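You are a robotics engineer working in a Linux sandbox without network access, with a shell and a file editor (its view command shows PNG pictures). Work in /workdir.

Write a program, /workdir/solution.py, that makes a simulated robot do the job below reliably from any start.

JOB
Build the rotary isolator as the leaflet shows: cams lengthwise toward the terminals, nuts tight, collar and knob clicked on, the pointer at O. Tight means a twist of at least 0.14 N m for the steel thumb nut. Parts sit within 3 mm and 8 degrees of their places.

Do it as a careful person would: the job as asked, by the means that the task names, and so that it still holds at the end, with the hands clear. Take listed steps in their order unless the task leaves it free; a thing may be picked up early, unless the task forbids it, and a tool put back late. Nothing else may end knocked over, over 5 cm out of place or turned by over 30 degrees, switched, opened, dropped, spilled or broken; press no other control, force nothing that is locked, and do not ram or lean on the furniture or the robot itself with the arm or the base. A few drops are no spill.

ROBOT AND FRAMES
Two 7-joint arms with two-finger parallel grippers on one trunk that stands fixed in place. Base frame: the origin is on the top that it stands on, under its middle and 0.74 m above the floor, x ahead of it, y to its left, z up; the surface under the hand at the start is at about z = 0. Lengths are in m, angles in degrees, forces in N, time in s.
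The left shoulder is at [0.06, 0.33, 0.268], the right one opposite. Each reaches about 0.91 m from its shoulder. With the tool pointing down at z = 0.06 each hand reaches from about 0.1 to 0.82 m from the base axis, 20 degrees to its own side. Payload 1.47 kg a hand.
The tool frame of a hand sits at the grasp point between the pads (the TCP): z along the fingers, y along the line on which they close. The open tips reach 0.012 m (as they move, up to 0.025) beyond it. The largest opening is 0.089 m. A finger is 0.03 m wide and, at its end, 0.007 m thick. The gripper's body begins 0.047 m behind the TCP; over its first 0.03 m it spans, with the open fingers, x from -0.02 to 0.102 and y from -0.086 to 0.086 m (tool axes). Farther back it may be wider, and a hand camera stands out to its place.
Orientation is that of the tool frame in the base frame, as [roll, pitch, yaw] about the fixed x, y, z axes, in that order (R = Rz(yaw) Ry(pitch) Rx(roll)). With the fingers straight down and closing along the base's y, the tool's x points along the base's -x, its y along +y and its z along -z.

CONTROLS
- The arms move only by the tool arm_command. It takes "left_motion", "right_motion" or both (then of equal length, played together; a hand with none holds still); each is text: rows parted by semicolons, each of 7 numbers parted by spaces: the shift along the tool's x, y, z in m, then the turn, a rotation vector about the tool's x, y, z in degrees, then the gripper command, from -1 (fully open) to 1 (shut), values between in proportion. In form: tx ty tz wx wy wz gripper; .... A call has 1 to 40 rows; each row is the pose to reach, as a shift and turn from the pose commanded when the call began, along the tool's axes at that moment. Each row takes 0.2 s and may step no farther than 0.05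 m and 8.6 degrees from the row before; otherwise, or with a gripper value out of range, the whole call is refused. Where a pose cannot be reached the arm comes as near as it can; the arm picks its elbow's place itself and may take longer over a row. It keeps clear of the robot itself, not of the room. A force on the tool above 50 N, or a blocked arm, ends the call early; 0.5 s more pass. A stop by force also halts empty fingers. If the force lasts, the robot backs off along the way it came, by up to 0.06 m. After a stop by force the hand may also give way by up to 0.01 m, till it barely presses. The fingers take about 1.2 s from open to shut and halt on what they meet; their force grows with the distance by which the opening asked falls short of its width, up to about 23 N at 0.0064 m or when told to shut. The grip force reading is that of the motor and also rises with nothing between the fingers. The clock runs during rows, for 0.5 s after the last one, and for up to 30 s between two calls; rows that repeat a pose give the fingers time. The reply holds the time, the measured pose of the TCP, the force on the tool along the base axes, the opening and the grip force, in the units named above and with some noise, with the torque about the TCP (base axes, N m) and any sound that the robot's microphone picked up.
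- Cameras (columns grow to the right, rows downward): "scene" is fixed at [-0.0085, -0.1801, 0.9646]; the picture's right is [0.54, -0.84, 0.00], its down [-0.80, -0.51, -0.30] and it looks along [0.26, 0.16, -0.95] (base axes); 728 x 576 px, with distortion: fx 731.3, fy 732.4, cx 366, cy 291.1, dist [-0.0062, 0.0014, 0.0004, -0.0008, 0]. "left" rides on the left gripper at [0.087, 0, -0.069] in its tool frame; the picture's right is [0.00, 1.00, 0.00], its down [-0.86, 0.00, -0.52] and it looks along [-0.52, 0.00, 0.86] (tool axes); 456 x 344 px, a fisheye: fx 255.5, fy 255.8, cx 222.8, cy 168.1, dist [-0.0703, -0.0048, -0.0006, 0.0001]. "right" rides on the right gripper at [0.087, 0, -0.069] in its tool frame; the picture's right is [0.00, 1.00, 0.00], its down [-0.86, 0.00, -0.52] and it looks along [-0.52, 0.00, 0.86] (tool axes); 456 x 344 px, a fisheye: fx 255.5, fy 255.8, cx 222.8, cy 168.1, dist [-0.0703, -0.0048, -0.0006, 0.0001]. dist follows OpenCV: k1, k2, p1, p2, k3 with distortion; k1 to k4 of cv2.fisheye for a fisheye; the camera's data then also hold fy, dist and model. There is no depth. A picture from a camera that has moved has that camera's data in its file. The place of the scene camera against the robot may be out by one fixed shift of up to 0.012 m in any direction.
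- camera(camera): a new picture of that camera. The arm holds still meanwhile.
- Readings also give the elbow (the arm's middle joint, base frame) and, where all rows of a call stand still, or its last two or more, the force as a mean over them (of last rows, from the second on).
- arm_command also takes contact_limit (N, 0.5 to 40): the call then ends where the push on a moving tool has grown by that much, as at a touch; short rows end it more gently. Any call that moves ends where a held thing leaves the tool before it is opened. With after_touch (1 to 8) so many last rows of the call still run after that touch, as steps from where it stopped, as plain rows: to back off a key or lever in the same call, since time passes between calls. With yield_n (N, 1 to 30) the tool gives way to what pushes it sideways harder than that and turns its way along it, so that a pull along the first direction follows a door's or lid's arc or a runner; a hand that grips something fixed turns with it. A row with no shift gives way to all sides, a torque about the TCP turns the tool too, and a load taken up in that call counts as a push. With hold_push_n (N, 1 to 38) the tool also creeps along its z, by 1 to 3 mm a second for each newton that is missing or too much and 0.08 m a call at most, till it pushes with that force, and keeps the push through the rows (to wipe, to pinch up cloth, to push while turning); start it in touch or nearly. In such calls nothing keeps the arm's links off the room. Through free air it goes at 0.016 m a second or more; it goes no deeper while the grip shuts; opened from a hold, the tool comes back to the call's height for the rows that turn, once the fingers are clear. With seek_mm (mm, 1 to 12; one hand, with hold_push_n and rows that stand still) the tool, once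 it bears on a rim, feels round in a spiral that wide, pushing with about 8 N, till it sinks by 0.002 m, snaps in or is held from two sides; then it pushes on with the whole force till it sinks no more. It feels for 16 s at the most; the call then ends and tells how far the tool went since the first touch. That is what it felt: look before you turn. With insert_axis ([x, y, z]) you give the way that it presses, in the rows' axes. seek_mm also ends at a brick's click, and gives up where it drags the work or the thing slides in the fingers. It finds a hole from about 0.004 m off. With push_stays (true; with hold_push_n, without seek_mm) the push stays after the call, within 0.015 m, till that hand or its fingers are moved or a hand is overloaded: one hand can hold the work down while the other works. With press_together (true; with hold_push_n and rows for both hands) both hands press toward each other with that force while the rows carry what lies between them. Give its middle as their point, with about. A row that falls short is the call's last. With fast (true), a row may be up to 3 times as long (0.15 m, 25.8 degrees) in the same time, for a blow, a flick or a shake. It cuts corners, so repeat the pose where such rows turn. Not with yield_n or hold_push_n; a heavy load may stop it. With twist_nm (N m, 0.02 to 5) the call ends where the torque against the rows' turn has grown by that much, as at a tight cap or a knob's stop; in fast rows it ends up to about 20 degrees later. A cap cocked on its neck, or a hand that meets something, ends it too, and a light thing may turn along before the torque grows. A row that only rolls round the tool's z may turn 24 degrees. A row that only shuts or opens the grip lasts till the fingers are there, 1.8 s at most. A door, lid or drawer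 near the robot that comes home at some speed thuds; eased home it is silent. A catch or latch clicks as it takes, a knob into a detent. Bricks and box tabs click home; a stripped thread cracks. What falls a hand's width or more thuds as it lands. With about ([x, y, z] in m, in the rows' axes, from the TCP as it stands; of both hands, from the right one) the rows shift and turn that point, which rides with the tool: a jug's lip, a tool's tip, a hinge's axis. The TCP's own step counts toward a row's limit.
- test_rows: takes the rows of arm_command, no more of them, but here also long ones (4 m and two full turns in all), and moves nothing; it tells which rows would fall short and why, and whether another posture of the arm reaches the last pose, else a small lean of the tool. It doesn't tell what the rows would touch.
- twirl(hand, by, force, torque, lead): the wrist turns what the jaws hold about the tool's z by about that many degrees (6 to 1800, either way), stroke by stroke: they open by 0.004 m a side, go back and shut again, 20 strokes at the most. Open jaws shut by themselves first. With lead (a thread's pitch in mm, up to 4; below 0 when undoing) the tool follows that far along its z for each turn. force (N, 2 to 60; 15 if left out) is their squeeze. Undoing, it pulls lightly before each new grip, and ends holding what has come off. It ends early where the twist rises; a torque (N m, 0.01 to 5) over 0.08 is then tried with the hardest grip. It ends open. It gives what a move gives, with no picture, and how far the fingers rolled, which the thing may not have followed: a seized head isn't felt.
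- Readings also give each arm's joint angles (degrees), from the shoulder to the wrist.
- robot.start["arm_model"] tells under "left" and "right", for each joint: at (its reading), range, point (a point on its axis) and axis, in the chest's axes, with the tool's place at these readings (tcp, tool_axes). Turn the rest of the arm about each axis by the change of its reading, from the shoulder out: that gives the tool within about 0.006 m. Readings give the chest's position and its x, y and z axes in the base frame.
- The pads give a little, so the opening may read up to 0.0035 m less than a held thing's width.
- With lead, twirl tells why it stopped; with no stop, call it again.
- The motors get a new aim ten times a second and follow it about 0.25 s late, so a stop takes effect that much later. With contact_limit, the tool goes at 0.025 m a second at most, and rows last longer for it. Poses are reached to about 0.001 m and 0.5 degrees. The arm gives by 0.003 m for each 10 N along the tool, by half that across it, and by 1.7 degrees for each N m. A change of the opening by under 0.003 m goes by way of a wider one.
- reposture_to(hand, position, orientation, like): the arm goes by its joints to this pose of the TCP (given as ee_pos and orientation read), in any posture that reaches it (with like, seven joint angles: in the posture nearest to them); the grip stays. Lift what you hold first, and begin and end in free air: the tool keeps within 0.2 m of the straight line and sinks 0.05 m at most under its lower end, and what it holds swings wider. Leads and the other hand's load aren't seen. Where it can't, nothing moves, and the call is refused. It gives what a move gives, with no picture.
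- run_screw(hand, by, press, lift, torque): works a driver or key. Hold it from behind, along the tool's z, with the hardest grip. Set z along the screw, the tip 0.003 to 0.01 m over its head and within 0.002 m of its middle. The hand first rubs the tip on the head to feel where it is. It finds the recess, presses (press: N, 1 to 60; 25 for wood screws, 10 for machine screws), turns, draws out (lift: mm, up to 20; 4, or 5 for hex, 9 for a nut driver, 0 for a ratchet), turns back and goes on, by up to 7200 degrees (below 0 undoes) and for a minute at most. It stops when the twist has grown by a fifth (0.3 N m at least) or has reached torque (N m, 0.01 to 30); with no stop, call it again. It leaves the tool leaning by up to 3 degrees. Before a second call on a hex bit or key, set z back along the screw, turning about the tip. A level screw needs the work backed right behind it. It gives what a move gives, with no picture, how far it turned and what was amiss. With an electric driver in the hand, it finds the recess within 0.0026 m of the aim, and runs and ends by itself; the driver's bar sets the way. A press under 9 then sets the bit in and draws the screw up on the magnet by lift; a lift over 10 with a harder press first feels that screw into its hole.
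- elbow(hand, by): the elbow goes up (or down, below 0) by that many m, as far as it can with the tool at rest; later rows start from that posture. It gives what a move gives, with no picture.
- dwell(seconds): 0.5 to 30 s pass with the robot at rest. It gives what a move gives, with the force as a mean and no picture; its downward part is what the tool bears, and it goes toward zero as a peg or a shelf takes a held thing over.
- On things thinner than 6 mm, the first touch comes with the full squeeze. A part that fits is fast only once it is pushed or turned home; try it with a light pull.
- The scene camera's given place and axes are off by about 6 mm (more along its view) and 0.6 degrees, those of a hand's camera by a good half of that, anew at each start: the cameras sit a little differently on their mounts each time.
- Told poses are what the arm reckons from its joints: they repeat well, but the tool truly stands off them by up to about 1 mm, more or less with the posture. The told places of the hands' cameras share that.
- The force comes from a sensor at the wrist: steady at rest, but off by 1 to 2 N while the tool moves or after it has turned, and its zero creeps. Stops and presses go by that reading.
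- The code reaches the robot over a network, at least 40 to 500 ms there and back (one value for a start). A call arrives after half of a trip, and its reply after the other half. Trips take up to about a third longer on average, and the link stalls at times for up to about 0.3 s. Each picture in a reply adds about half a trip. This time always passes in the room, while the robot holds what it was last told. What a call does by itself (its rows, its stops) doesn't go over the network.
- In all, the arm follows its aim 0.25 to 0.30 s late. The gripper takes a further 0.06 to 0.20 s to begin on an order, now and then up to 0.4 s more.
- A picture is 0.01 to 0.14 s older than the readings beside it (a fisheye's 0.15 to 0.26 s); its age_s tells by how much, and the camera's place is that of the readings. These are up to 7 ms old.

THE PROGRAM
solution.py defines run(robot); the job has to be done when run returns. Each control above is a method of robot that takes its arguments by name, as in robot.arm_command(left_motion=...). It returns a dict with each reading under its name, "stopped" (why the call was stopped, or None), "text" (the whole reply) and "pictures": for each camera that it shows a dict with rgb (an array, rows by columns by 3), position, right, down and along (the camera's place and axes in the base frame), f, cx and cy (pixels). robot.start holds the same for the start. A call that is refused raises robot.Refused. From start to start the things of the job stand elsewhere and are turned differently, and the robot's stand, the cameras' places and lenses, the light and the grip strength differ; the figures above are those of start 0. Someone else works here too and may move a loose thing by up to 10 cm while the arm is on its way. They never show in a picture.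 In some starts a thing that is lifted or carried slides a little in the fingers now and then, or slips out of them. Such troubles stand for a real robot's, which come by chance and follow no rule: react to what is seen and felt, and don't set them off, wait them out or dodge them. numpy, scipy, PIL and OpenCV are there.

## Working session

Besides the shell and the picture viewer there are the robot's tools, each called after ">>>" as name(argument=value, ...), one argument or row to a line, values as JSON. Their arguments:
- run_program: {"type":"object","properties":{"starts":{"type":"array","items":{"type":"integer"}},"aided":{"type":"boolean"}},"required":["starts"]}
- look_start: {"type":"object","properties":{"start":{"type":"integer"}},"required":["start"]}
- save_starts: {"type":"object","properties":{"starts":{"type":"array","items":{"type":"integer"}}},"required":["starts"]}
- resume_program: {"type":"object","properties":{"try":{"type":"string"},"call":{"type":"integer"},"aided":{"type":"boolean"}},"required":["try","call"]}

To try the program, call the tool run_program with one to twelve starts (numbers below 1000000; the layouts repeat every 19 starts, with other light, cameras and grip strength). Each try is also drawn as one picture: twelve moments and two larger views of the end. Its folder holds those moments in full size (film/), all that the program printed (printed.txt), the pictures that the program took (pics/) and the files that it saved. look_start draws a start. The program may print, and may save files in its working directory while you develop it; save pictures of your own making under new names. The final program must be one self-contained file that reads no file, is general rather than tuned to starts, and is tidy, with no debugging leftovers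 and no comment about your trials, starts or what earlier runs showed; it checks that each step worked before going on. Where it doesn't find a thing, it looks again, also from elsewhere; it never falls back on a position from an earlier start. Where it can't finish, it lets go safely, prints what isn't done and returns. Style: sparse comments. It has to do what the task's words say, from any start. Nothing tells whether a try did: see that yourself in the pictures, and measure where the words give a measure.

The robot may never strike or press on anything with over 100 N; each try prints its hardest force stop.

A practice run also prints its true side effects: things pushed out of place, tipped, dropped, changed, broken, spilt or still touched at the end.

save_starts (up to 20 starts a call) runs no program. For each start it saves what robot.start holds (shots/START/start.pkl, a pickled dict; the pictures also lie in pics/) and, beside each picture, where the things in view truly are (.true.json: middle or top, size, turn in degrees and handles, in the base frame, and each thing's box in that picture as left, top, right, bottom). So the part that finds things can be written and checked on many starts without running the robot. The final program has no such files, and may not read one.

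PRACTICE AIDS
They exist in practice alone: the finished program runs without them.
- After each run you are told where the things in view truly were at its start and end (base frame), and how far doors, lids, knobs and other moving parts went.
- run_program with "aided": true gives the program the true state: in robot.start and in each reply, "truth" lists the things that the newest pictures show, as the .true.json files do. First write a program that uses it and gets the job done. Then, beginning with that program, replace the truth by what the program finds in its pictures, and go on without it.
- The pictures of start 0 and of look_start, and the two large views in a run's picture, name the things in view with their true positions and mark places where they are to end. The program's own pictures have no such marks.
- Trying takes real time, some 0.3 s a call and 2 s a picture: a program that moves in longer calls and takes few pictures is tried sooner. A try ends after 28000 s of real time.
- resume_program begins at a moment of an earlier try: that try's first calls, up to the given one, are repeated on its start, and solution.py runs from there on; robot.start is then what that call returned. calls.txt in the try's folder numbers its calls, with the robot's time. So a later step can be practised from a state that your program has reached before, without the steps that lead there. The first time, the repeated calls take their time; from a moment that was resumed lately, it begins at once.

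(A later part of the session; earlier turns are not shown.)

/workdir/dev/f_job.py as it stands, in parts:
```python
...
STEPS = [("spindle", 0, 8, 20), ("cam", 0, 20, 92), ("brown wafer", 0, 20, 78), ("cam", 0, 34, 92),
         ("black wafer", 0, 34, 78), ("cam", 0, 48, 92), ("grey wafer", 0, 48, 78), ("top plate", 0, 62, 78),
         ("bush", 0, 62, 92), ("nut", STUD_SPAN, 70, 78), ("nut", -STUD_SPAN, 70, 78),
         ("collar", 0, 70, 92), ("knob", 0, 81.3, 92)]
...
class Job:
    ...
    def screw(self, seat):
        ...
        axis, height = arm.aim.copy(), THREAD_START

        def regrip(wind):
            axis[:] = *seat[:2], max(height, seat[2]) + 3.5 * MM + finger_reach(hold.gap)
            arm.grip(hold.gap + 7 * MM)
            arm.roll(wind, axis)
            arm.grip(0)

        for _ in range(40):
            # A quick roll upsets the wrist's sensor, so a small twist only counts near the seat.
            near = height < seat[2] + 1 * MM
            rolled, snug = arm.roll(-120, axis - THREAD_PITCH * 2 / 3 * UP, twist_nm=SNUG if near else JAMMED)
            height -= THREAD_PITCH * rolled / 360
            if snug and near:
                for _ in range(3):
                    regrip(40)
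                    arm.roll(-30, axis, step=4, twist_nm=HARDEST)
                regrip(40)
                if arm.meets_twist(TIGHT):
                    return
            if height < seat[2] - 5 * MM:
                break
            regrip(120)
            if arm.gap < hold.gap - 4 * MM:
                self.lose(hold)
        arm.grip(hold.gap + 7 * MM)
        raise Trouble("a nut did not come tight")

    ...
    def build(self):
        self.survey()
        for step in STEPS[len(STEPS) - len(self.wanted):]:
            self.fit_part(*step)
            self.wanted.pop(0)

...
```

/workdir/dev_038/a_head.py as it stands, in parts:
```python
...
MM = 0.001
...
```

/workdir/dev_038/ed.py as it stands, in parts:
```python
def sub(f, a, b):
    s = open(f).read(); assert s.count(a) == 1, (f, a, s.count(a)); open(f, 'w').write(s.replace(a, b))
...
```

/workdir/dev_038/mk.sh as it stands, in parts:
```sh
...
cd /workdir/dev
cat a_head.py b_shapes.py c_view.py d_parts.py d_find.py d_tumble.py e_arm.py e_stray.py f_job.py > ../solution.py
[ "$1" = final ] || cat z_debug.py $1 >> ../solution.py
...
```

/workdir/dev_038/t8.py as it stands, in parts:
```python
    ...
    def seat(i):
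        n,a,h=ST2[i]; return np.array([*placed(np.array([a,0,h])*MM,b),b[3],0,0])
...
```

```bash
cd /workdir/dev; python3 - <<'E'
from ed import sub
sub('f_job.py', '''            if height < seat[2] - 5 * MM:
                break
''', '')
sub('f_job.py', 'for _ in range(40):\n            # A quick', 'for _ in range(25):\n            # A quick')
sub('f_job.py', '            if snug and near:\n', '            if near and (snug or height < seat[2] - 1.5 * MM):\n')
sub('f_job.py', 'for step in STEPS[len(STEPS) - len(self.wanted):]:', 'for step in STEPS:')
E
./mk.sh final; grep -n "def screw" -A 34 ../solution.py; cat a_head.py b_shapes.py c_view.py d_parts.py
```

```text
1831 ../solution.py
1697:    def screw(self, seat):
1698-        """Starts a nut on its stud and runs it down till it is tight."""
1699-        hold, arm = self.hold, self.hold.arm
1700-        self.work_down(seat + [0, 0, THREAD_START - 1.5 * MM - seat[2], 0, 0, 0], slack=2.7 * MM, force=4)
1701-        self.hold = None
1702-        axis, height = arm.aim.copy(), THREAD_START
1703-
1704-        def regrip(wind):
1705-            axis[:] = *seat[:2], max(height, seat[2]) + 3.5 * MM + finger_reach(hold.gap)
1706-            arm.grip(hold.gap + 7 * MM)
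1707-            arm.roll(wind, axis)
1708-            arm.grip(0)
1709-
1710-        for _ in range(25):
1711-            # A quick roll upsets the wrist's sensor, so a small twist only counts near the seat.
1712-            near = height < seat[2] + 1 * MM
1713-            rolled, snug = arm.roll(-120, axis - THREAD_PITCH * 2 / 3 * UP, twist_nm=SNUG if near else JAMMED)
1714-            height -= THREAD_PITCH * rolled / 360
1715-            if near and (snug or height < seat[2] - 1.5 * MM):
1716-                for _ in range(3):
1717-                    regrip(40)
1718-                    arm.roll(-30, axis, step=4, twist_nm=HARDEST)
1719-                regrip(40)
1720-                if arm.meets_twist(TIGHT):
1721-                    return
1722-            regrip(120)
1723-            if arm.gap < hold.gap - 4 * MM:
1724-                self.lose(hold)
1725-        arm.grip(hold.gap + 7 * MM)
1726-        raise Trouble("a nut did not come tight")
1727-
1728-    def insert(self, seat, entry):
1729-        hold = self.hold
1730-        self.carry(*overhead(hold.station(seat), hold.travel_z()))
1731-        if not hold.watch():
"""Builds the rotary isolator, finding the parts with the hand cameras.

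Lengths are in metres and angles in degrees unless a name or comment says otherwise.
A part's pose is (x, y, z of its underside, yaw, roll, pitch).
"""
import re
from collections import namedtuple
from functools import cached_property
from itertools import product

import cv2
import numpy as np
from scipy.spatial import cKDTree
from scipy.spatial.transform import Rotation

MM = 0.001
UP = np.array([0.0, 0.0, 1.0])


def wrap(angle, period=360.0):
    return (angle + period / 2) % period - period / 2


def unit(angle):
    return np.array([np.cos(np.radians(angle)), np.sin(np.radians(angle)), 0.0])


def bearing(vector):
    return np.degrees(np.arctan2(vector[1], vector[0]))


def distance(a, b):
    return float(np.hypot(a[0] - b[0], a[1] - b[1]))


def turn(yaw, roll=0.0, pitch=0.0):
    return Rotation.from_euler("xyz", [roll, pitch, yaw], degrees=True).as_matrix()


def pose_of(point, spin):
    roll, pitch, yaw = Rotation.from_matrix(spin).as_euler("xyz", degrees=True)
    return np.array([*point, yaw, roll, pitch])


def tilt_of(spin):
    return np.degrees(np.arccos(np.clip(spin[2, 2], -1, 1)))


def placed(points, pose):
    return points @ turn(*pose[3:]).T + pose[:3]


def finger_reach(gap):
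    """How far the fingertips stand beyond the TCP: they swing forward as they close."""
    return np.sqrt(0.055 ** 2 - (gap / 2 - 0.009) ** 2) - 0.0299


# ---------------------------------------------------------------- shapes (drawn in mm)

def oval(width, length=None, at=(0, 0)):
    a = np.linspace(0, 2 * np.pi, 48, endpoint=False)
    return np.c_[width / 2 * np.cos(a), (length or width) / 2 * np.sin(a)] + at


def mirrored(quarter):
    q = np.array(quarter, float)
    return np.vstack([q, q[::-1] * [-1, 1], -q, q[::-1] * [1, -1]])


def box(width, length):
    return mirrored([(width / 2, length / 2)])


def along(loop, step):
    """Evenly spaced points on a closed outline, and its direction at each."""
    closed = np.vstack([loop, loop[:1]])
    run = np.r_[0, np.cumsum(np.linalg.norm(np.diff(closed, axis=0), axis=1))]
    count = max(12, 4 * int(run[-1] / step / 4))
    s = (np.arange(count) + 0.5) / count * run[-1]
    points = np.c_[np.interp(s, run, closed[:, 0]), np.interp(s, run, closed[:, 1])]
    side = np.diff(closed, axis=0)[np.searchsorted(run, s) - 1]
    return points, side / np.linalg.norm(side, axis=1, keepdims=True)


class Slab:
    """An outline with holes, extruded between two heights; `edges` names those that show."""
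    GRAIN, HALF = 0.25 * MM, 300

    def __init__(self, outline, foot, top, holes=(), edges="top foot"):
        self.loops = [np.array(loop, float) * MM for loop in (outline, *holes)]
        self.foot, self.top, self.edges = foot * MM, top * MM, edges
        mask = np.zeros((2 * self.HALF + 1,) * 2, np.uint8)
        cv2.fillPoly(mask, [np.int32(16 * (loop / self.GRAIN + self.HALF)) for loop in self.loops], 1, shift=4)
        self.depth = self.GRAIN * (cv2.distanceTransform(mask, cv2.DIST_L2, 5)
                                   - cv2.distanceTransform(1 - mask, cv2.DIST_L2, 5))

    def inside(self, points):
        """How far points lie inside the outline; negative outside."""
        cell = np.clip(np.rint(points[..., :2] / self.GRAIN).astype(int) + self.HALF, 0, 2 * self.HALF)
        return self.depth[cell[..., 1], cell[..., 0]]

    def contains(self, points, by=0.0):
        return (self.inside(points) > by) & (points[..., 2] > self.foot + by) & (points[..., 2] < self.top - by)

    def hides(self, points, eye):
        low = np.maximum(points[:, 2] + 0.5 * MM, self.foot)
        levels = low[:, None] + np.linspace(0, 1, 24) * (self.top - low)[:, None]
        ray = eye - points
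        crossings = points[:, None] + ((levels - points[:, 2:]) / ray[:, 2:])[..., None] * ray[:, None]
        return (low < self.top) & (self.inside(crossings).max(axis=1) > 0.5 * MM)


class Shape:
    """Stacked slabs. `period` is the turn that leaves the first one the same, 0 if it is round.

    `marks` are painted spots that tell its way round, with the colour weights that pick them out.
    """

    def __init__(self, slabs, period, marks=None):
        self.slabs, self.face, self.period, self.marks = slabs, slabs[0], period, marks
        self.height = max(slab.top for slab in slabs)
        self.radius = max(np.linalg.norm(slab.loops[0], axis=1).max() for slab in slabs)
        rims = [(loop, slab.top) for slab in slabs if "top" in slab.edges for loop in slab.loops]
        tops = len(rims)
        rims += [(slab.loops[0], slab.foot) for slab in slabs if "foot" in slab.edges]
        traced = [(*along(loop, max(0.8 * MM, self.radius / 40)), z) for loop, z in rims]
        self.points = np.vstack([np.c_[p, np.full(len(p), z)] for p, _, z in traced])
        self.tangents = np.vstack([np.c_[t, np.zeros(len(t))] for _, t, _ in traced])
        self.worth = np.concatenate([np.full(len(p), 1 if i < tops else 0.4) for i, (p, _, _) in enumerate(traced)])
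        self.hull = np.vstack([np.c_[p, np.full(len(p), slab.top)]
                               for slab in slabs for p in along(slab.loops[0], 3 * MM)[:1]])
        self.skin = np.vstack([np.c_[p, np.full(len(p), z)] for slab in slabs for p in along(slab.loops[0], 2 * MM)[:1]
                               for z in np.linspace(slab.foot, slab.top, int((slab.top - slab.foot) / (2 * MM)) + 2)])
        grid = np.mgrid[-1:1:45j, -1:1:45j].reshape(2, -1).T * self.radius
        grid = grid[self.face.inside(grid) > 1.4 * MM]
        self.face_points = np.c_[grid, np.full(len(grid), self.face.top)]

    def covers(self, points, pose, margin):
        local = (points - pose[:3]) @ turn(*pose[3:])
        return (self.face.inside(local) > -margin) | (np.linalg.norm(local[..., :2], axis=-1) < 16 * MM)

    def hides(self, points, pose, eye):
        back = turn(*pose[3:])
        points, eye = (points - pose[:3]) @ back, (eye - pose[:3]) @ back
        return np.any([slab.hides(points, eye) for slab in self.slabs], axis=0)


# ---------------------------------------------------------------- pictures

def lookup(image, pixels):
    column, row = (np.clip(np.int32(pixels[..., i] + 0.5), 0, image.shape[1 - i] - 1) for i in (0, 1))
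    return image[row, column]


def camera_on_tool(picture, tool_at, tool_axes):
    """The given place (m) and rotation vector (rad) of a hand's camera in its tool frame."""
    axes = tool_axes.T @ np.array([picture["right"], picture["down"], picture["along"]], float).T
    return np.r_[(picture["position"] - tool_at) @ tool_axes, Rotation.from_matrix(axes).as_rotvec()]


class View:
    """A hand camera's picture; `mount` is where the camera sits on the tool."""

    def __init__(self, picture, tool_at, tool_axes, gap, mount):
        self.lens = picture
        self.tool_at, self.tool_axes, self.gap = tool_at, tool_axes, gap
        self.rgb = cv2.GaussianBlur(np.float32(picture["rgb"]), (0, 0), 0.6)
        self.remount(mount)
        hues = chroma(self.rgb[::4, ::4]).reshape(-1, 2)
        hues = hues[(np.abs(hues[:, 1]) < 0.3) & (self.rgb[::4, ::4, 1].ravel() > 40)]
        self.mat = np.median(hues[hues[:, 0] > np.percentile(hues[:, 0], 90) - 0.08], axis=0)

    def foreign(self, colours):
        """0 for the colour of the mat, 1 for any other."""
        away = np.linalg.norm((chroma(colours) - self.mat) * [1, 0.35], axis=-1)
        return np.clip((away - 0.06) / 0.07, 0, 1)

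    def remount(self, mount):
        self.eye = self.tool_at + self.tool_axes @ mount[:3]
        self.axes = self.tool_axes @ Rotation.from_rotvec(mount[3:]).as_matrix()

    def project(self, points):
        q = (points - self.eye) @ self.axes
        off_axis = np.hypot(q[..., 0], q[..., 1]) + 1e-12
        angle = np.minimum(np.arctan2(off_axis, q[..., 2]), 1.5)
        scale = angle * np.polyval([*self.lens["dist"][3::-1], 1], angle ** 2) / off_axis
        return np.stack([self.lens["cx"] + self.lens["f"] * scale * q[..., 0],
                         self.lens["cy"] + self.lens["fy"] * scale * q[..., 1]], axis=-1)

    def ground(self):
        """Where each pixel's ray meets the mat."""
        rows, columns = np.indices(self.rgb.shape[:2])
        x, y = (columns - self.lens["cx"]) / self.lens["f"], (rows - self.lens["cy"]) / self.lens["fy"]
        radius, angles = np.hypot(x, y) + 1e-9, np.linspace(0, 1.3, 100)
        angle = np.interp(radius, angles * np.polyval([*self.lens["dist"][3::-1], 1], angles ** 2), angles)
        rays = np.dstack([x, y, radius / np.tan(angle)]) @ self.axes.T
        return self.eye - rays * self.eye[2] / np.minimum(rays[..., 2:], -0.01)

    def sample(self, pixels):
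        grid = np.float32(pixels).reshape(len(pixels), -1, 2)
        colours = cv2.remap(self.rgb, grid, None, cv2.INTER_CUBIC, borderMode=cv2.BORDER_REPLICATE)
        return colours.reshape(*pixels.shape[:-1], 3)

    def shows(self, points):
        """Which points lie in the picture and are not behind the hand itself."""
        pixels = self.project(points)
        rows, columns = self.rgb.shape[:2]
        seen = ((pixels > 4) & (pixels < [columns - 5, rows - 5])).all(axis=-1)
        seen &= np.hypot(pixels[..., 0] - self.lens["cx"], pixels[..., 1] - self.lens["cy"]) < 0.87 * self.lens["f"]
        p = (points - self.tool_at) @ self.tool_axes
        eye = (self.eye - self.tool_at) @ self.tool_axes
        tip, pad = finger_reach(self.gap), self.gap / 2
        blocks = [((-0.045, -0.1, -0.2), (0.045, 0.1, -0.042))]
        for half, near, far, end in ((0.0165, 0.0003, 0.009, 0.001), (0.0165, 0.0003, 0.015, -0.008),
                                     (0.018, -0.002, 0.021, -0.037), (0.018, 0.0, 0.045, -0.048)):
            blocks += [((-half, pad + near, -0.1), (half, pad + far, tip + end)),
                       ((-half, -pad - far, -0.1), (half, -pad - near, tip + end))]
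        step = 1 / (p - eye + 1e-12)
        for low, high in blocks:
            a, b = (low - eye) * step, (high - eye) * step
            enter, leave = np.minimum(a, b).max(axis=-1), np.maximum(a, b).min(axis=-1)
            seen &= ~((enter < leave) & (enter < 1) & (leave > 0))
        return seen

    def visible(self, shape, pose, points, others=()):
        world = placed(points, pose)
        seen = self.shows(world)
        for blocker, where in ((shape, pose), *others):
            seen &= ~blocker.hides(world, where, self.eye)
        return seen

    def edges(self, points, tangents, reach):
        """The strongest colour step within `reach` pixels across each edge point."""
        pixels = self.project(points)
        side = self.project(points + 0.1 * MM * tangents) - pixels
        side /= np.linalg.norm(side, axis=1, keepdims=True) + 1e-12
        across = side[:, ::-1] * [1, -1]
        s = np.arange(-reach - 1, reach + 1.01, 0.25)
        line = pixels[:, None] + s[:, None] * across[:, None]
        profile = sum(self.sample(line + k * side[:, None]) for k in (-1, 0, 1)) / 3
        steps = profile[:, 4:] - profile[:, :-4]
        steps = np.hypot(np.linalg.norm(steps, axis=2), steps @ [-1.0, 2.0, -1.0])
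        steps /= np.sqrt(np.maximum(profile[:, 2:-2].mean(axis=2), 0) / 100 + 0.1)
        s = s[3:-3]
        before, here, after = steps[:, :-2], steps[:, 1:-1], steps[:, 2:]
        peaks = here * ((here >= before) & (here > after)) * np.exp(-0.5 * (s / reach) ** 2)
        row, best = np.arange(len(points)), peaks.argmax(axis=1)
        a, b, c = before[row, best], here[row, best], after[row, best]
        offset = s[best] + 0.25 * np.clip(0.5 * (a - c) / np.minimum(a - 2 * b + c, -1e-6), -1, 1)
        weight = np.clip((b - 4) / 12, 0, 1) * (peaks[row, best] > 0)
        return pixels + offset[:, None] * across, across, weight


def fit(shape, views, pose, slack, reaches=(4, 2.5, 1.5), others=(), mount=None):
    """Moves a pose (and a camera mount, in place) till the shape's edges lie on those seen.

    `slack` is how far each of the pose's six numbers is expected to be off; 0 holds it.
    Returns the pose and the share of its visible edges that were found.
    """
    slack = np.array([*slack, *([5 * MM] * 3 + [0.01] * 3 if mount is not None else [])], float)
    if not (shape.period or shape.marks):
        slack[3] = 0
    start = np.array([*pose, *(mount if mount is not None else [])], float)
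    free = np.flatnonzero(slack)
    found = []

    def unpack(change):
        state = start.copy()
        state[free] += change * slack[free]
        if mount is not None:
            for view in views:
                view.remount(state[6:])
        return state

    def misses(change):
        at = unpack(change)[:6]
        return np.concatenate([((view.project(placed(shape.points[seen], at)) - target) * across).sum(axis=1)
                               for view, seen, target, across, _ in found])

    change = np.zeros(len(free))
    for reach in reaches:
        at, found = unpack(change)[:6], []
        for view in views:
            seen = view.visible(shape, at, shape.points, others)
            if seen.sum() >= 8:
                tangents = shape.tangents[seen] @ turn(*at[3:]).T
                found.append((view, seen, *view.edges(placed(shape.points[seen], at), tangents, reach)))
        if not found:
            return start[:6], 0.0
        worth = np.concatenate([shape.worth[seen] for _, seen, *_ in found])
        strength = np.concatenate([entry[4] for entry in found])
        for _ in range(4):
            miss = misses(change)
            slope = np.array([(misses(change + 1e-4 * e) - miss) / 1e-4 for e in np.eye(len(free))]).T
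            w = worth * strength / (1 + (miss / (0.3 * reach)) ** 2) ** 2
            change -= np.linalg.solve(slope.T @ (slope * w[:, None]) + np.eye(len(free)), slope.T @ (w * miss) + change)
    hits = np.exp(-0.5 * (misses(change) / 0.6) ** 2) * np.minimum(1, 2 * strength)
    state = unpack(change)
    if mount is not None:
        mount[:] = state[6:]
    return state[:6], float(hits @ worth / max(worth.sum(), 0.25 * shape.worth.sum()))


# ---------------------------------------------------------------- the kit

STUD_SPAN = 38
SPINDLE_FOOT = 4 * MM
CROSS = mirrored([(46.8, 5), (42.7, 9.3), (27, 13), (27, 24), (24, 27)])
STUD_HOLES = [oval(6, at=(x, 0)) for x in (-STUD_SPAN, STUD_SPAN)]
STUDS = [Slab(oval(8, at=(x, 0)), 20, 79, edges="") for x in (-STUD_SPAN, STUD_SPAN)]

BASE = Shape([Slab(box(129, 83.5), 0, 3.5, edges="top"), Slab(CROSS, 3.5, 20, [oval(21)]), *STUDS], 180)
LABEL = np.c_[np.linspace(-10, 10, 41), np.full(41, -35.5), np.full(41, 3.5)] * MM
STAND = Shape([Slab(box(36, 36), 0, 21.5)], 90)
SPINDLE = Shape([Slab(box(7.7, 7.7), 0, 84)], 90)
LYING_SPINDLE = Shape([Slab(box(84, 7.7), 0, 7.7)], 180)
SPINDLE_IN_STAND = Shape([STAND.face, Slab(box(7.7, 7.7), 21.5, 88, edges="top")], 90)
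CAM = Shape([Slab(oval(18.5, 27), 0, 14.3, [box(7.7, 7.7)])], 180)
WAFER = Shape([Slab(CROSS, 0, 14, [oval(30.7), *STUD_HOLES])], 180)
PLATE = Shape([Slab(CROSS, 0, 8, [oval(16.2), *STUD_HOLES], edges="top")], 180)
BUSH = Shape([Slab(oval(22), 8, 15, [oval(11.3)], edges="top"), Slab(oval(16), 0, 8, [oval(11.3)], edges="")], 0)
NUT = Shape([Slab(oval(22.2), 4.5, 14, [oval(5.3)], edges="top"), Slab(oval(13), 0, 4.5, [oval(5.3)], edges="")], 0)
COLLAR = Shape([Slab(mirrored([(26, 26.5), (24.5, 28)]), 0, 9.3, [oval(21.8)]),
                Slab(oval(50), 9.3, 21.3, [oval(44)], edges="top")], 180,
               marks=([(0, 23.5, 21.3), (23.5, 0, 21.3)], (-1, 0, 0)))
KNOB = Shape([Slab(oval(43), 0, 11.3),
              Slab([(6.6, -19.5), (6.6, 10.6), (0, 21), (-6.6, 10.6), (-6.6, -19.5)], 11.3, 30.8, edges="top"),
              Slab(box(7.7, 7.7), 0, 5, edges="")], 0,
             marks=([(-2, 11, 30.8), (2, 11, 30.8), (0, 15, 30.8)], (0, 0.5, 0.5)))

ANY, NEUTRAL = (-9, 9), (-0.35, 0.35)


class Kind:
    """A kind of part: its colour against the mat, and how it is gripped.

    A grip is (x, y, direction along the pads, width) on the part, in mm, with the tips `tips` mm
    above its underside. The first grip is the one to fit it with; the others only serve to fetch it.
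    """

    def __init__(self, name, shape, match, light=ANY, green=ANY, warm=NEUTRAL, patchy=9, tips=5, grips=()):
        self.name, self.shape, self.match = name, shape, match
        self.body = LYING_SPINDLE if shape is SPINDLE_IN_STAND else shape
        self.colour = np.array([light, green, warm, (0, patchy)])
        self.tips, self.grips = tips * MM, grips

    @cached_property
    def solid(self):
        return Solid(self.body)

    def has_hue(self, hues):
        low, high = (self.colour[1:3] if self.body is self.shape else np.array([ANY, NEUTRAL])).T
        return ((low - 0.1 < hues) & (hues < high + 0.1)).all(axis=-1)

    def has_colour(self, colour):
        return bool(((self.colour[:, 0] <= colour) & (colour <= self.colour[:, 1])).all())


CROSS_GRIPS = [(0, 0, 0, 54), (10, 0, 0, 54), (-10, 0, 0, 54), (0, 31, 90, 54), (0, -31, 90, 54)]
KINDS = {kind.name: kind for kind in (
    Kind("base", BASE, 0.6),
    Kind("spindle", SPINDLE_IN_STAND, 0.5, green=(-0.25, 0), warm=(0.4, 1), tips=50, grips=[(0, 0, 0, 8)]),
    Kind("cam", CAM, 0.72, light=(0.2, 9), grips=[(0, 0, 90, 18.5), (0, 0, 0, 27), (0, 0, 50, 23), (0, 0, 130, 23)]),
    Kind("brown wafer", WAFER, 0.55, green=(-0.4, -0.08), warm=(0.4, 1.15), grips=CROSS_GRIPS),
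    Kind("black wafer", WAFER, 0.55, light=(-9, -0.2), grips=CROSS_GRIPS),
    Kind("grey wafer", WAFER, 0.55, light=(-0.2, 9), grips=CROSS_GRIPS),
    Kind("top plate", PLATE, 0.6, patchy=0.25, tips=2, grips=CROSS_GRIPS),
    Kind("bush", BUSH, 0.72, green=(-0.12, 0.5), warm=(0.35, 2.5), tips=8.5, grips=[(0, 0, 0, 22)]),
    Kind("nut", NUT, 0.72, patchy=0.2, grips=[(0, 0, 0, 22)]),
    Kind("collar", COLLAR, 0.45, green=(-0.35, 0.5), warm=(0.5, 9), tips=3, grips=[(0, 0, 0, 56), (0, 0, 90, 52)]),
    Kind("knob", KNOB, 0.45, green=(-9, -0.42), warm=(0.6, 9), tips=15, grips=[(0, -2, 90, 13)]))}
```

```bash
cd /workdir/dev; cat d_find.py d_tumble.py
```

```text
# ---------------------------------------------------------------- finding things

def chroma(colours):
    """Greenness and warmth, which shadows leave alone."""
    r, g, b = np.moveaxis(np.log(np.maximum(colours, 0) + 8), -1, 0)
    return np.stack([g - (r + b) / 2, r - b], axis=-1)


class Overhead:
    """A picture redrawn as seen from straight above."""
    STEP, LEVEL, HALF = 1.5 * MM, 13 * MM, 50

    def __init__(self, view, centre, reach):
        self.view = view
        a = np.arange(-reach, reach, self.STEP)
        self.grid = np.stack(np.broadcast_arrays(centre[0] + a[:, None], centre[1] + a, self.LEVEL), axis=-1)
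        self.seen = view.shows(self.grid)
        self.seen &= np.linalg.norm(self.grid - view.eye, axis=2) < 1.9 * view.eye[2]
        colours = view.sample(view.project(self.grid))
        self.foreign = np.float32(view.foreign(colours))
        layers = np.dstack([np.log(np.maximum(colours.mean(axis=2), 0) + 20), 0.7 * self.foreign])
        dx, dy = np.gradient(layers, axis=(0, 1))
        inner = cv2.erode(np.uint8(self.seen), np.ones((3, 3)))
        norm = inner / ((dx * dx + dy * dy).sum(axis=2) + 0.005)
        self.fields = cv2.GaussianBlur(np.float32(np.dstack([
            (dy * dy - dx * dx).sum(axis=2) * norm, -2 * (dx * dy).sum(axis=2) * norm,
            (self.foreign - 0.5) * self.seen])), (0, 0), 0.7)

    def template(self, slab, yaw):
        half = int((np.linalg.norm(slab.loops[0], axis=1).max() + 10 * MM) / self.STEP)
        spin = turn(yaw)[:2, :2]
        depth = slab.inside(np.moveaxis(np.mgrid[-half:half + 1, -half:half + 1], 0, -1) * self.STEP @ spin)
        inner, outer = depth > MM, (depth < -4 * MM) & (depth > -9 * MM)
        kernel = np.zeros((*depth.shape, 3), np.float32)
        kernel[..., 2] = 0.5 * (inner / inner.sum() - outer / outer.sum())
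        points, sides = (np.vstack(v) @ spin.T for v in zip(*(along(loop, MM) for loop in slab.loops)))
        doubled = np.c_[sides[:, 0] ** 2 - sides[:, 1] ** 2, 2 * sides[:, 0] * sides[:, 1], np.zeros(len(sides))]
        np.add.at(kernel, tuple(np.rint(points / self.STEP).astype(int).T + half), 0.7 * doubled / len(points))
        return kernel, half

    def candidates(self, shape, least):
        """The likeliest poses of a shape that lies flat, and how well it matches there."""
        yaws = np.arange(0, shape.period, 10) if shape.period else [0]
        scores = []
        for yaw in yaws:
            kernel, half = self.template(shape.face, yaw)
            padded = cv2.copyMakeBorder(self.fields, half, half, half, half, cv2.BORDER_CONSTANT)
            scores.append(cv2.matchTemplate(padded, kernel, cv2.TM_CCORR))
        best, poses = np.max(scores, axis=0), []
        for _ in range(8):
            cell = np.unravel_index(best.argmax(), best.shape)
            if best[cell] < least:
                break
            ray = self.grid[cell] - self.view.eye
            spot = self.view.eye + ray * (shape.face.top - self.view.eye[2]) / ray[2]
            poses.append((np.array([*spot[:2], 0, yaws[np.argmax([s[cell] for s in scores])], 0, 0]), best[cell]))
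            best[np.linalg.norm(self.grid - self.grid[cell], axis=2) < shape.radius] = 0
        return poses


def tint(view, shape, pose):
    """The face's brightness, greenness, warmth and patchiness; NaN unless it lies in plain view on the mat."""
    face = shape.face_points[view.visible(shape, pose, shape.face_points)]
    ring = placed(np.c_[oval(2 * shape.radius + 14 * MM), np.zeros(48)], pose)
    ring = ring[view.shows(ring) & ~shape.hides(ring, pose, view.eye)]
    if len(face) < 10 or len(ring) < 16 or view.shows(placed(shape.points, pose)).mean() < 0.85:
        return np.full(4, np.nan)
    colours = view.sample(view.project(placed(face, pose)))
    colour = np.median(colours, axis=0)
    patchy = np.percentile(np.linalg.norm(chroma(colours) - chroma(colour), axis=1), 96)
    around = view.sample(view.project(ring))
    mat = around[view.foreign(around) < 0.5]
    if len(mat) < 0.45 * len(around):
        return np.full(4, np.nan)
    light = np.log((colour.mean() + 8) / (np.median(mat.mean(axis=1)) + 8))
    return np.array([light, *(chroma(colour) - view.mat), patchy])


def mark_strength(view, shape, pose):
    marks, weights = shape.marks
    spots = placed(np.array(marks) * MM, pose)
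    strength = np.log(view.sample(view.project(spots)).clip(0) + 8) @ weights
    return strength.mean() if view.shows(spots).all() else -9.0


FLAT = (5 * MM, 5 * MM, 0, 8, 0, 0)


def refine(view, shape, pose):
    """Fits a candidate; on glossy marked parts its outline may be that of the foot or of the top."""
    if shape is BASE:
        pose, score = fit_afloat(view, shape, pose)
        return pose * [1, 1, 0, 1, 1, 1], score
    if not shape.marks:
        return fit(shape, [view], pose, FLAT)
    fits = []
    for drop in (0.0, 0.5 * shape.face.top, shape.face.top):
        spot = pose[:2] + (pose[:2] - view.eye[:2]) * drop / (view.eye[2] - shape.face.top)
        turned = [np.array([*spot, 0, pose[3] + by, 0, 0]) for by in range(0, 360, 90 if shape.period else 12)]
        fits += [fit(shape, [view], p, FLAT) for p in sorted(turned, key=lambda p: -mark_strength(view, shape, p))[:2]]
    return max(fits, key=lambda found: found[1] + 0.5 * mark_strength(view, shape, found[0]))


def fit_afloat(view, shape, pose):
    """Fits a large shape with its height left free, as an uncorrected camera may be well off in height."""
    return max((fit(shape, [view], pose + [0, 0, z, 0, 0, 0], (8 * MM, 8 * MM, 8 * MM, 5, 0, 0), (8, 5, 3, 2, 1.5))
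                for z in (0, -9 * MM, 9 * MM)), key=lambda found: found[1])


def fit_with_mount(shape, views, rough, mount):
    """Finds a shape and corrects the camera's mount; a shift of the mount shows as a miss that turns with the hand."""
    singles = [fit_afloat(view, shape, Overhead(view, rough, 0.11).candidates(shape, -9)[0][0])[0] for view in views]
    design = np.vstack([np.c_[np.eye(3, 2), -view.tool_axes] for view in views])
    x, y, *shift = np.linalg.lstsq(design, np.concatenate([pose[:3] for pose in singles]), rcond=None)[0]
    mount[:3] += shift
    return fit(shape, views, [x, y, 0, *rough[3:]], (0.01, 0.01, 0, 3, 0, 0), (8, 5, 3, 2, 1.5, 1.5), mount=mount)


class Thing:
    def __init__(self, kind, pose, quality):
        self.kind, self.shape, self.pose, self.quality = kind, kind.shape, pose, quality

    def overlaps(self, other):
        return any(a.shape.covers(b.pose[:3], a.pose, 5 * MM) for a, b in ((self, other), (other, self)))


def recognise(overhead, kinds):
    view, found = overhead.view, []
    for shape in dict.fromkeys(kind.shape for kind in kinds):
        alike = [kind for kind in kinds if kind.shape is shape]
        for rough, match in overhead.candidates(shape, alike[0].match):
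            if any(kind.has_colour(tint(view, shape, rough)) for kind in alike):
                pose, score = refine(view, shape, rough)
                colour = tint(view, shape, pose)
                found += [Thing(kind, pose, match + score) for kind in alike
                          if score > 0.42 and kind.has_colour(colour)]
    things = []
    for thing in sorted(found, key=lambda t: -t.quality - 20 * t.shape.radius * (t.shape.radius > 20 * MM)):
        if not any(thing.overlaps(other) for other in things):
            things.append(thing)
    return things


# The robot's own mast and the bracket at its foot.
MAST = np.vstack([np.mgrid[-0.1:0.071:0.01, -0.03:0.031:0.01, 0.12:0.13].reshape(3, -1).T,
                  np.c_[oval(0.05), np.full(48, 0.3)]])


class Bench:
    """What lies where: loose things, fixed ones, and where bare mat has been seen."""
    CELL = 4 * MM

    def __init__(self):
        self.loose, self.fixed = [], []
        self.last_place = {kind: np.array([0.3, 0.0, 0.0]) for kind in KINDS.values()}
        self.cells = np.moveaxis(np.mgrid[-0.12:0.72:self.CELL, -0.64:0.64:self.CELL, 0:1], 0, -1)[:, :, 0]
        self.bare = np.zeros(self.cells.shape[:2], bool)

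    def scan(self, view, centre, reach, kinds):
        near = view.shows(self.cells) & (np.linalg.norm(self.cells - view.eye, axis=2) < 2.3 * view.eye[2])
        self.bare |= near & (view.foreign(view.sample(view.project(self.cells))) < 0.3)
        self.loose = [thing for thing in self.loose if not self.has_gone(thing, view)]
        for new in recognise(Overhead(view, centre, reach), kinds):
            spot = new.pose[None, :3] + new.shape.face.top * UP
            if any(shape.covers(spot, pose, 0)[0] or shape.hides(spot, pose, view.eye)[0] for shape, pose in self.fixed):
                continue
            if all(old.kind is new.kind or old.quality < new.quality + 0.1 for old in self.loose if old.overlaps(new)):
                self.enter(new)

    @staticmethod
    def has_gone(thing, view):
        face = placed(thing.shape.face_points, thing.pose)
        plain = view.shows(face).all() and distance(thing.pose, view.eye) < 1.2 * view.eye[2]
        return plain and view.foreign(view.sample(view.project(face))).mean() < 0.25

    def vacate(self, shape, pose):
        self.bare |= shape.covers(self.cells, pose, 12 * MM)

    def best(self, kind):
        return max((thing for thing in self.loose if thing.kind is kind), key=lambda t: t.quality, default=None)

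    def known(self):
        return self.fixed + [(thing.shape, thing.pose) for thing in self.loose]

    def sketch(self, view):
        """The pixels that known things account for: all that they cover, and their edges."""
        areas, lines = np.zeros((2, *view.rgb.shape[:2]), np.uint8)
        for shape, pose in self.known():
            for slab in shape.slabs:
                loop = along(slab.loops[0], 4 * MM)[0]
                corners = np.vstack([np.c_[loop, np.full(len(loop), z)] for z in (slab.foot, slab.top)])
                outline = cv2.convexHull(np.int32(view.project(placed(corners, pose)) + 0.5))
                cv2.fillConvexPoly(areas, outline, 1)
                if slab.top - slab.foot > 50 * MM:
                    cv2.fillConvexPoly(lines, outline, 1)
            rims = shape.points
            if shape is BASE:
                rims = np.vstack([rims, *(LABEL * [1.3, 1, 1] + [0, y * MM, 0] for y in range(-4, 6))])
            rims = rims[view.visible(shape, pose, rims, self.fixed)]
            for pixel in np.int32(view.project(placed(rims, pose)) + 0.5).tolist():
                cv2.circle(lines, pixel, 2, 1, -1)
        return cv2.dilate(areas, np.ones((7, 7))) > 0, lines > 0

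    def was_bare(self, points):
        return lookup(self.bare, (points[..., 1::-1] - self.cells[0, 0, 1::-1]) / self.CELL)

    def enter(self, thing):
        """Notes a thing in place of whatever was thought to lie there."""
        self.loose = [old for old in self.loose if not old.overlaps(thing)] + [thing]
        self.last_place[thing.kind] = thing.pose

    def obstacles(self, but=None):
        """Points on everything but one thing; whatever is unknown is taken to rise steeply from its rim."""
        known, unknown = self.known(), ~self.bare
        for shape, pose in known:
            unknown &= ~shape.covers(self.cells, pose, 12 * MM)
        inward = self.CELL * cv2.distanceTransform(np.uint8(unknown), cv2.DIST_L2, 3)
        # What stands at the back of the mat, like the leaflet, goes on rising right out to its sides.
        bulky = cv2.morphologyEx(np.uint8(unknown), cv2.MORPH_OPEN, np.ones((5, 31))) & (self.cells[..., 0] > 0.38)
        inward = np.maximum(inward, self.CELL * np.maximum.accumulate(bulky).cumsum(axis=0))
        rest = np.dstack([self.cells[..., :2], 5 * MM + 1.9 * np.minimum(inward, 0.14)])[inward > 0]
        hulls = [placed(shape.hull, pose) for shape, pose in known if not (but and pose is but.pose)]
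        return np.vstack([MAST, rest, *hulls])


# ---------------------------------------------------------------- parts that have tumbled

def sphere(count):
    z, a = np.linspace(-1, 1, 2 * count + 1)[1::2], np.arange(count) * np.pi * (3 - np.sqrt(5))
    return np.c_[np.sqrt(1 - z * z) * np.cos(a), np.sqrt(1 - z * z) * np.sin(a), z]


def some(rows, count):
    return rows[np.linspace(0, len(rows) - 1, count).astype(int)]


def posed(points, places, turns):
    return points @ turns.transpose(0, 2, 1) + places[:, None]


class Solid:
    """How a shape looks from every side: points on its edges and in its silhouette, measured from its middle."""
    SIDES = sphere(240)

    def __init__(self, shape):
        self.shape, self.middle = shape, shape.height / 2 * UP
        rims = np.vstack([np.c_[p, np.full(len(p), z), t, np.zeros(len(p))] for slab in shape.slabs
                          for loop in slab.loops for p, t in [along(loop, MM)] for z in (slab.foot, slab.top)])
        self.hull = rims[:, :3] - self.middle
        self.radius = np.linalg.norm(self.hull, axis=1).max()
        cloud = np.mgrid[-1:1:61j, -1:1:61j, -1:1:61j].reshape(3, -1).T * self.radius
        self.core = some(cloud[np.any([slab.contains(cloud + self.middle, MM) for slab in shape.slabs], axis=0)], 61)
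        self.edges, self.patches, sizes = [], [], []
        for side in self.SIDES:
            edges = np.vstack([rims, self.flanks(side)])
            edges = edges[~self.march(edges[:, :3], side, 0.4 * MM)[1].any(axis=1)]
            across = np.linalg.svd(side[None])[2][1:] * self.radius
            grid = np.mgrid[-1:1:34j, -1:1:34j].reshape(2, -1).T @ across + self.middle + side * self.radius
            steps, inside = self.march(grid, -side, 0)
            patch = steps[np.arange(len(grid)), inside.argmax(axis=1)][inside.any(axis=1)]
            self.edges.append(some(edges, 120) - [*self.middle, 0, 0, 0])
            self.patches.append(some(patch, 60) - self.middle)
            sizes.append((len(edges), len(patch)))
        self.edges, self.patches = np.float32(self.edges), np.float32(self.patches)
        self.sizes = sizes / np.mean(sizes, axis=0)
        self.area = np.mean(sizes, axis=0)[1] * (2 * self.radius / 33) ** 2

    def flanks(self, side):
        """The upright lines at which the slabs' walls turn out of sight."""
        lines = []
        for slab in self.shape.slabs:
            loop = slab.loops[0]
            facing = (np.roll(loop, -1, axis=0) - loop) @ [side[1], -side[0]] > 0
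            step = MM / max(np.hypot(*side[:2]), 0.1)
            lines += [(*corner, z, *UP) for corner in loop[facing != np.roll(facing, 1)]
                      for z in np.arange(slab.foot + step / 2, slab.top, step)]
        return np.reshape(lines, (-1, 6))

    def march(self, points, direction, depth):
        steps = points[:, None] + np.arange(MM, 2 * self.radius, 1.2 * MM)[:, None] * direction
        return steps, np.any([slab.contains(steps, depth) for slab in self.shape.slabs], axis=0)


class Clues:
    """What a picture tells of a missing part: how edges run, and which pixels speak for it (+1) or against (-1)."""

    def __init__(self, view, kind, bench):
        self.view, self.ground = view, view.ground()
        self.shown = view.shows(self.ground)
        foreign = np.float32(view.foreign(view.rgb))
        areas, lines = bench.sketch(view)
        self.unexplained = foreign * self.shown * ~areas
        new = kind.has_hue(chroma(view.rgb) - view.mat) & cv2.erode(np.uint8(bench.was_bare(self.ground)), np.ones((7, 7)))
        # Steel mirrors the mat, but darker.
        light, mat = view.rgb[..., 1], np.float32((1 - foreign) * self.shown)
        usual = cv2.blur(light * mat, (91, 91)) / (cv2.blur(mat, (91, 91)) + 1e-3)
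        self.votes = np.float32(self.unexplained * new - mat * np.clip((light / (usual + 1) - 0.65) / 0.25, 0, 1))
        dy, dx = np.gradient(np.dstack([0.6 * np.log(view.rgb + 15), 0.35 * foreign]), axis=(0, 1))
        tensor = np.float32(np.dstack([(dy * dy - dx * dx).sum(axis=2), -2 * (dx * dy).sum(axis=2),
                                       (dx * dx + dy * dy).sum(axis=2)]) * (self.shown & ~lines)[..., None])
        wide = cv2.GaussianBlur(tensor, (0, 0), 1.8)
        self.coarse = wide[..., :2] / (wide[..., 2:] + 0.0015)
        self.fine = tensor[..., :2] / (0.5 * tensor[..., 2:] + 0.8 * wide[..., 2:] + 0.002)

    def spots(self, solid, near):
        """Where something of about the right size and colour has turned up, likeliest first."""
        eye, found = self.view.eye, []
        blots = cv2.morphologyEx(np.uint8(self.votes > 0.6), cv2.MORPH_OPEN, np.ones((3, 3)))
        _, _, sizes, centres = cv2.connectedComponentsWithStats(blots)
        for pixels, ground in zip(sizes[1:, cv2.CC_STAT_AREA], lookup(self.ground, centres[1:])):
            spot = ground + (eye - ground) * 10 * MM / eye[2]
            share = pixels * (np.linalg.norm(spot - eye) / self.view.lens["f"]) ** 2 / solid.area
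            if 0.15 < share < 3 and distance(spot, eye) < 1.3 * eye[2]:
                found.append((abs(np.log(share)) + 4 * distance(spot, near), spot))
        return [spot for _, spot in sorted(found, key=lambda entry: entry[0])]

    def clutter(self, points):
        """How much of a margin round some points is neither mat nor anything known."""
        outside = np.ones(self.shown.shape, np.uint8)
        cv2.fillConvexPoly(outside, cv2.convexHull(np.int32(self.view.project(points))), 0)
        away = cv2.distanceTransform(outside, cv2.DIST_L2, 3)
        return self.unexplained[(away > 4) & (away < 12)].mean()

    def score(self, solid, places, turns, sharp):
        """How well each of many poses explains the picture."""
        side = (np.einsum("ni,nij->nj", self.view.eye - places, turns) @ solid.SIDES.T).argmax(axis=1)
        every = 1 if sharp else 4
        edges = solid.edges[:, ::every][side]
        pixels = self.view.project(posed(edges[..., :3], places, turns))
        a, b = np.moveaxis(self.view.project(posed(edges[..., :3] + MM * edges[..., 3:], places, turns)) - pixels, -1, 0)
        field = lookup(self.fine if sharp else self.coarse, pixels)
        agree = (field[..., 0] * (a * a - b * b) + field[..., 1] * 2 * a * b) / (a * a + b * b + 0.01)
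        votes = lookup(self.votes, self.view.project(posed(solid.patches[:, ::every][side], places, turns)))
        return (agree.mean(axis=1) - 0.15) * solid.sizes[side, 0] + 0.4 * votes.mean(axis=1) * solid.sizes[side, 1]


class Floor:
    """The heights of the known things round a spot, on which a part may have come to rest."""

    def __init__(self, bench, spot):
        self.corner = spot[:2] - 200 * MM
        cells = np.moveaxis(np.mgrid[0:400, 0:400, 0:1], 0, -1)[:, :, 0] * MM + [*self.corner, 0]
        heights = np.zeros((400, 400), np.float32)
        for shape, pose in bench.known():
            local = (cells - pose[:3]) @ turn(*pose[3:])
            for slab in shape.slabs:
                heights = np.maximum(heights, np.float32((slab.inside(local) > 0) * (pose[2] + slab.top)))
        self.heights, self.around = heights, cv2.dilate(heights, np.ones((7, 7)))

    def above(self, heights, points):
        return points[..., 2] - lookup(heights, (points[..., 1::-1] - self.corner[::-1]) / MM)

    def tops(self):
        cells = np.argwhere(self.heights[::3, ::3] > 0) * 3
        return np.c_[cells * MM + self.corner, self.heights[tuple(cells.T)]]

    def clear(self, places, eye):
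        """Whether the line of sight to each place is free."""
        sight = places[:, None] + np.linspace(0.04, 0.45, 12)[:, None] * (eye - places)[:, None]
        return (self.above(self.heights, sight) > 0).mean(axis=1) > 0.9

    def oddness(self, solid, places, turns):
        """A penalty for poses that sink into the mat or into things, or that float."""
        lowest = places[:, 2] + (turns[:, 2] @ solid.hull.T).min(axis=1)
        afloat = np.minimum(lowest, self.above(self.around, posed(some(solid.hull, 90), places, turns)).min(axis=1))
        sunk = (self.above(self.heights, posed(solid.core, places, turns)) < 0).mean(axis=1)
        return sunk + 60 * np.maximum(-lowest - 0.7 * MM, 0) + np.clip(30 * (afloat - 0.7 * MM), 0, 0.15)


def discount(places, misses):
    """A sighting counts the less, the more grips have missed there."""
    return 0.1 * sum(np.linalg.norm((places - miss)[..., :2], axis=-1) < 8 * MM for miss in misses)


def locate(solid, clues, floor, spot, spread, misses):
    """Searches all places and attitudes near a spot; returns the best middle, turn and score."""
    random = np.random.default_rng(0)

    def rate(places, turns, sharp):
        seen = np.array([floor.clear(places, c.view.eye) & lookup(c.shown, c.view.project(places)) for c in clues])
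        total = (seen * [clue.score(solid, places, turns, sharp) for clue in clues]).sum(axis=0)
        return total / np.maximum(seen.sum(axis=0), 2) - floor.oddness(solid, places, turns) - discount(places, misses)

    # Attitudes in which the part lies low are tried more often.
    attitudes = Rotation.from_quat(random.normal(size=(40000, 4))).as_matrix()
    depths = -(attitudes[:, 2] @ solid.hull.T).min(axis=1)
    odds = np.exp(-depths / (3 * MM))
    odds = 0.7 * odds / odds.sum() + 0.3 / len(odds)
    found = []
    for _ in range(int(8 + (spread / (10 * MM)) ** 2)):
        chosen = random.choice(len(odds), 8000, p=odds)
        turns, places = attitudes[chosen], np.c_[spot[:2] + random.uniform(-spread, spread, (8000, 2)), depths[chosen]]
        places[:, 2] += np.maximum(0, MM - floor.above(floor.heights, posed(solid.core, places, turns)).min(axis=1))
        found.append((places, turns, rate(places, turns, False)))
    places, turns, scores = (np.concatenate(column) for column in zip(*found))
    for keep, tries, stride, sharp in ([(1200, 8, 2.5, False)] * 4 + [(500, 12, 1.3, False)] * 4
                                       + [(250, 12, 1.0, True)] * 5 + [(25, 60, 0.6, True)] * 6):
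        order = np.argsort(-scores)[:20000]
        cells = np.rint(np.c_[places / (0.3 * solid.radius), 3 * turns[:, :, 2]])[order]
        best = order[np.sort(np.unique(cells, axis=0, return_index=True)[1])[:keep]]
        steps = random.normal(size=(len(best), tries, 6)) * stride * MM * random.uniform(0.2, 1.2, (len(best), tries, 1))
        steps[:, 0] = 0
        nudges = Rotation.from_rotvec(steps[..., 3:].reshape(-1, 3) * 1.3 / solid.radius).as_matrix()
        places = (places[best, None] + steps[..., :3]).reshape(-1, 3)
        turns = nudges @ np.repeat(turns[best], tries, axis=0)
        scores = rate(places, turns, sharp)
        best = scores.reshape(-1, tries).argmax(axis=1) + np.arange(len(best)) * tries
        places, turns, scores = places[best], turns[best], scores[best]
    best = scores.argmax()
    return places[best], turns[best], scores[best] + discount(places[best], misses)
```

```bash
cd /workdir/dev; cat e_stray.py; python3 -m pyflakes ../solution.py 2>&1 | head
```

```text
# ---------------------------------------------------------------- taking hold of a tumbled part

Grip = namedtuple("Grip", "cost stop width opening shape spin")


def columns(points, spot):
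    """Obstacles with the space beneath them filled in; sparser away from a spot."""
    points = points[np.linalg.norm(points[:, :2] - spot[:2], axis=1) < 0.3]
    points = np.vstack([points * [1, 1, share] for share in np.linspace(1, 0.08, 12)])
    grain = np.where(np.linalg.norm(points[:, :2] - spot[:2], axis=1) < 0.07, 2.5 * MM, 12 * MM)[:, None]
    return points[np.unique(np.c_[np.rint(points / grain), grain], axis=0, return_index=True)[1]]


def plainly_seen(views, spot, kinds, least=0.52):
    """The things near a spot that all of some views show lying flat, best first."""
    things = [thing for view in views for thing in recognise(Overhead(view, spot, 0.13), kinds)
              if fit(thing.shape, views, thing.pose, FLAT)[1] > least]
    return sorted(things, key=lambda thing: -thing.quality)


def copper(views, middle, spin):
    """How much some views speak for (+) or against (-) a wafer's contact strips being on its top face."""
    votes = 0
    for view, y in product(views, (-21, 21)):
        points = middle + MM * np.array([(x, y, 7) for x in (0, -9, 9)]) @ spin.T
        sight = view.eye - points[0]
        if view.shows(points).all() and sight @ spin[:, 2] > 0.25 * np.linalg.norm(sight):
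            warmth = chroma(view.sample(view.project(points)))[:, 1]
            votes += min(1, np.abs(warmth[1:] - warmth[0]).min() / 0.07 - 1)
    return votes


class Stray:
    """A part in any attitude, as found in some views."""

    def __init__(self, kind, views, bench, spot, spread, misses):
        self.kind, self.shape, self.views, self.floor = kind, kind.body, views, Floor(bench, spot)
        clues = [Clues(view, kind, bench) for view in views]
        self.middle, spin, self.match = locate(kind.solid, clues, self.floor, spot, spread, misses)
        same = 90 if self.shape is LYING_SPINDLE else 180 if len(self.shape.slabs) == 1 else 360
        self.spins = sorted((spin @ turn(0, roll) for roll in range(0, 360, same)), key=tilt_of)
        if self.shape is WAFER:
            self.spins = [max(self.spins, key=lambda spin: copper(views, self.middle, spin))]
        self.skin = self.shape.skin - kind.solid.middle
        points = self.skin @ spin.T + self.middle
        self.top = points[:, 2].max()
        self.score = self.match - max(0, np.mean([clue.clutter(points) for clue in clues]) - 0.1)
        self.on_mat = points[:, 2].min() < 3 * MM and self.floor.above(self.floor.heights, points * [1, 1, 0]).min() == 0

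    def at_rest(self):
        """The part as a loose thing, if it stands the right way up on the mat."""
        if not self.on_mat or tilt_of(self.spins[0]) > 25 or self.shape is LYING_SPINDLE:
            return None
        things = plainly_seen(self.views, self.middle, [self.kind], 0.38)
        return next((thing for thing in things if distance(thing.pose, self.middle) < 6 * MM), None)

    def squared(self, spin, closing):
        """The attitude once jaws have closed along a line, and how far they turned the part."""
        local = closing @ spin
        face = max(np.eye(3) if self.shape.period else (UP, unit(bearing(local))), key=lambda f: abs(f @ local))
        face = spin @ face * np.sign(face @ local)
        angle = np.arccos(min(1, face @ closing))
        return Rotation.from_rotvec(np.cross(face, closing) / np.sinc(angle / np.pi)).as_matrix() @ spin, np.degrees(angle)

    def righting_grips(self, heading, lean):
        """Grips with the hand in one attitude; they cost the less, the more upright the part can then be set down."""
        axes, outcomes = tool_axes(heading, lean), []
        for spin in self.spins:
            spin, askew = self.squared(spin, axes[:, 1])
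            final = np.clip(lean_of(spin.T @ axes), *LEANS)
            outcomes.append((tilt_of(tool_axes(0, final) @ axes.T @ spin), askew, final, spin))
        tilt, askew, final, spin = min(outcomes, key=lambda outcome: outcome[0] + 0.1 * abs(outcome[2]))
        lying, gripped, down = self.skin @ self.spins[0].T @ axes, self.skin @ spin.T @ axes, -tool_axes(0, final)[2]
        for shift, rise in product((0, 8, -8, 20, -20, 31, -31), (-12, -6, 0, 6)):
            tip = self.middle + shift * MM * unit(heading) + rise * MM * UP
            tip[2] = max(tip[2], 1.5 * MM + pad_drop(lean))
            p, q = (points - (tip - self.middle) @ axes for points in (gripped, lying))
            between = p[(np.abs(p[:, 0]) < 15 * MM) & (p[:, 2] < 0) & (p[:, 2] > -30 * MM)]
            passed = q[np.abs(q[:, 0]) < 17 * MM + 4 * pad_drop(lean)]
            if len(between) < 4 or len(passed) < 4:
                continue
            contacts = [between[y > y.max() - 0.7 * MM].mean(axis=0) for y in (between[:, 1], -between[:, 1])]
            purchase = min(min(15 * MM - abs(c[0]), -c[2]) for c in contacts)
            width, opening = np.ptp(between[:, 1]), 2 * np.abs(passed[:, 1]).max() + 9 * MM
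            if purchase > 1.2 * MM and width < opening - 4 * MM and opening < FULL_GAP:
                fall = max(0, pad_drop(final) - (p @ down).max())
                topples = np.interp(tilt, (0, 20, 40, 55, 100, 120, 180), (0, 2, 7, 18, 22, 30, 36))
                cost = (topples + askew / 3 + abs(lean) / 30 + abs(final) / 60 + 1200 * max(0, 5 * MM - purchase)
                        + 300 * fall + 60 * abs(shift) * MM + 150 * (opening - width))
                stop = station(tip - finger_reach(width) * axes[:, 2], heading, lean=lean)
                yield Grip(cost, stop, width, opening, self.shape, spin)

    def raising_grips(self):
        """Grips on a spindle that lies level, from which a quarter turn of the hand stands it up."""
        width = LYING_SPINDLE.height
        for flip, lean, shift in product((0, 180), LEANS, (18, 30)):
            heading = bearing(self.spins[0][:, 0]) + flip
            top = np.sign(lean) * unit(heading)
            tip = self.middle * [1, 1, 0] + shift * MM * top + (1.5 * MM + pad_drop(lean)) * UP
            stop = station(tip - finger_reach(width) * tool_axes(heading, lean)[:, 2], heading, lean=lean)
            yield Grip(shift / 10 - 8, stop, width, width + 12 * MM, SPINDLE, turn(bearing(top), 0, 89.9))

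    def grips(self, obstacles):
        """All grips that leave the hand room."""
        grips = []
        if self.shape is LYING_SPINDLE and self.on_mat and self.top < 12 * MM:
            self.middle[2] = LYING_SPINDLE.height / 2
            grips += self.raising_grips()
        for by, lean in product(range(0, 360, 10), (LEANS[0], -45, -20, 0, 12, LEANS[1])):
            grips += sorted(self.righting_grips(bearing(self.spins[0][:, 2]) + by, lean), key=lambda g: g.cost)[:8]
        obstacles = columns(np.vstack([obstacles, self.floor.tops()]), self.middle)
        if self.shape is not LYING_SPINDLE:
            # A post that the part is threaded on passes between the fingers.
            obstacles = obstacles[np.linalg.norm(obstacles[:, :2] - self.middle[:2], axis=1) > 13 * MM]
        for grip in grips:
            spare = room(grip.stop, grip.opening, obstacles, grip.width)
            if spare > 0.5 * MM:
                yield grip._replace(cost=grip.cost + 1000 * max(0, 6 * MM - spare),
                                    opening=min(FULL_GAP, grip.opening + np.clip(spare - 2 * MM, 0, 8 * MM)))
python3.13: No module named pyflakes
```

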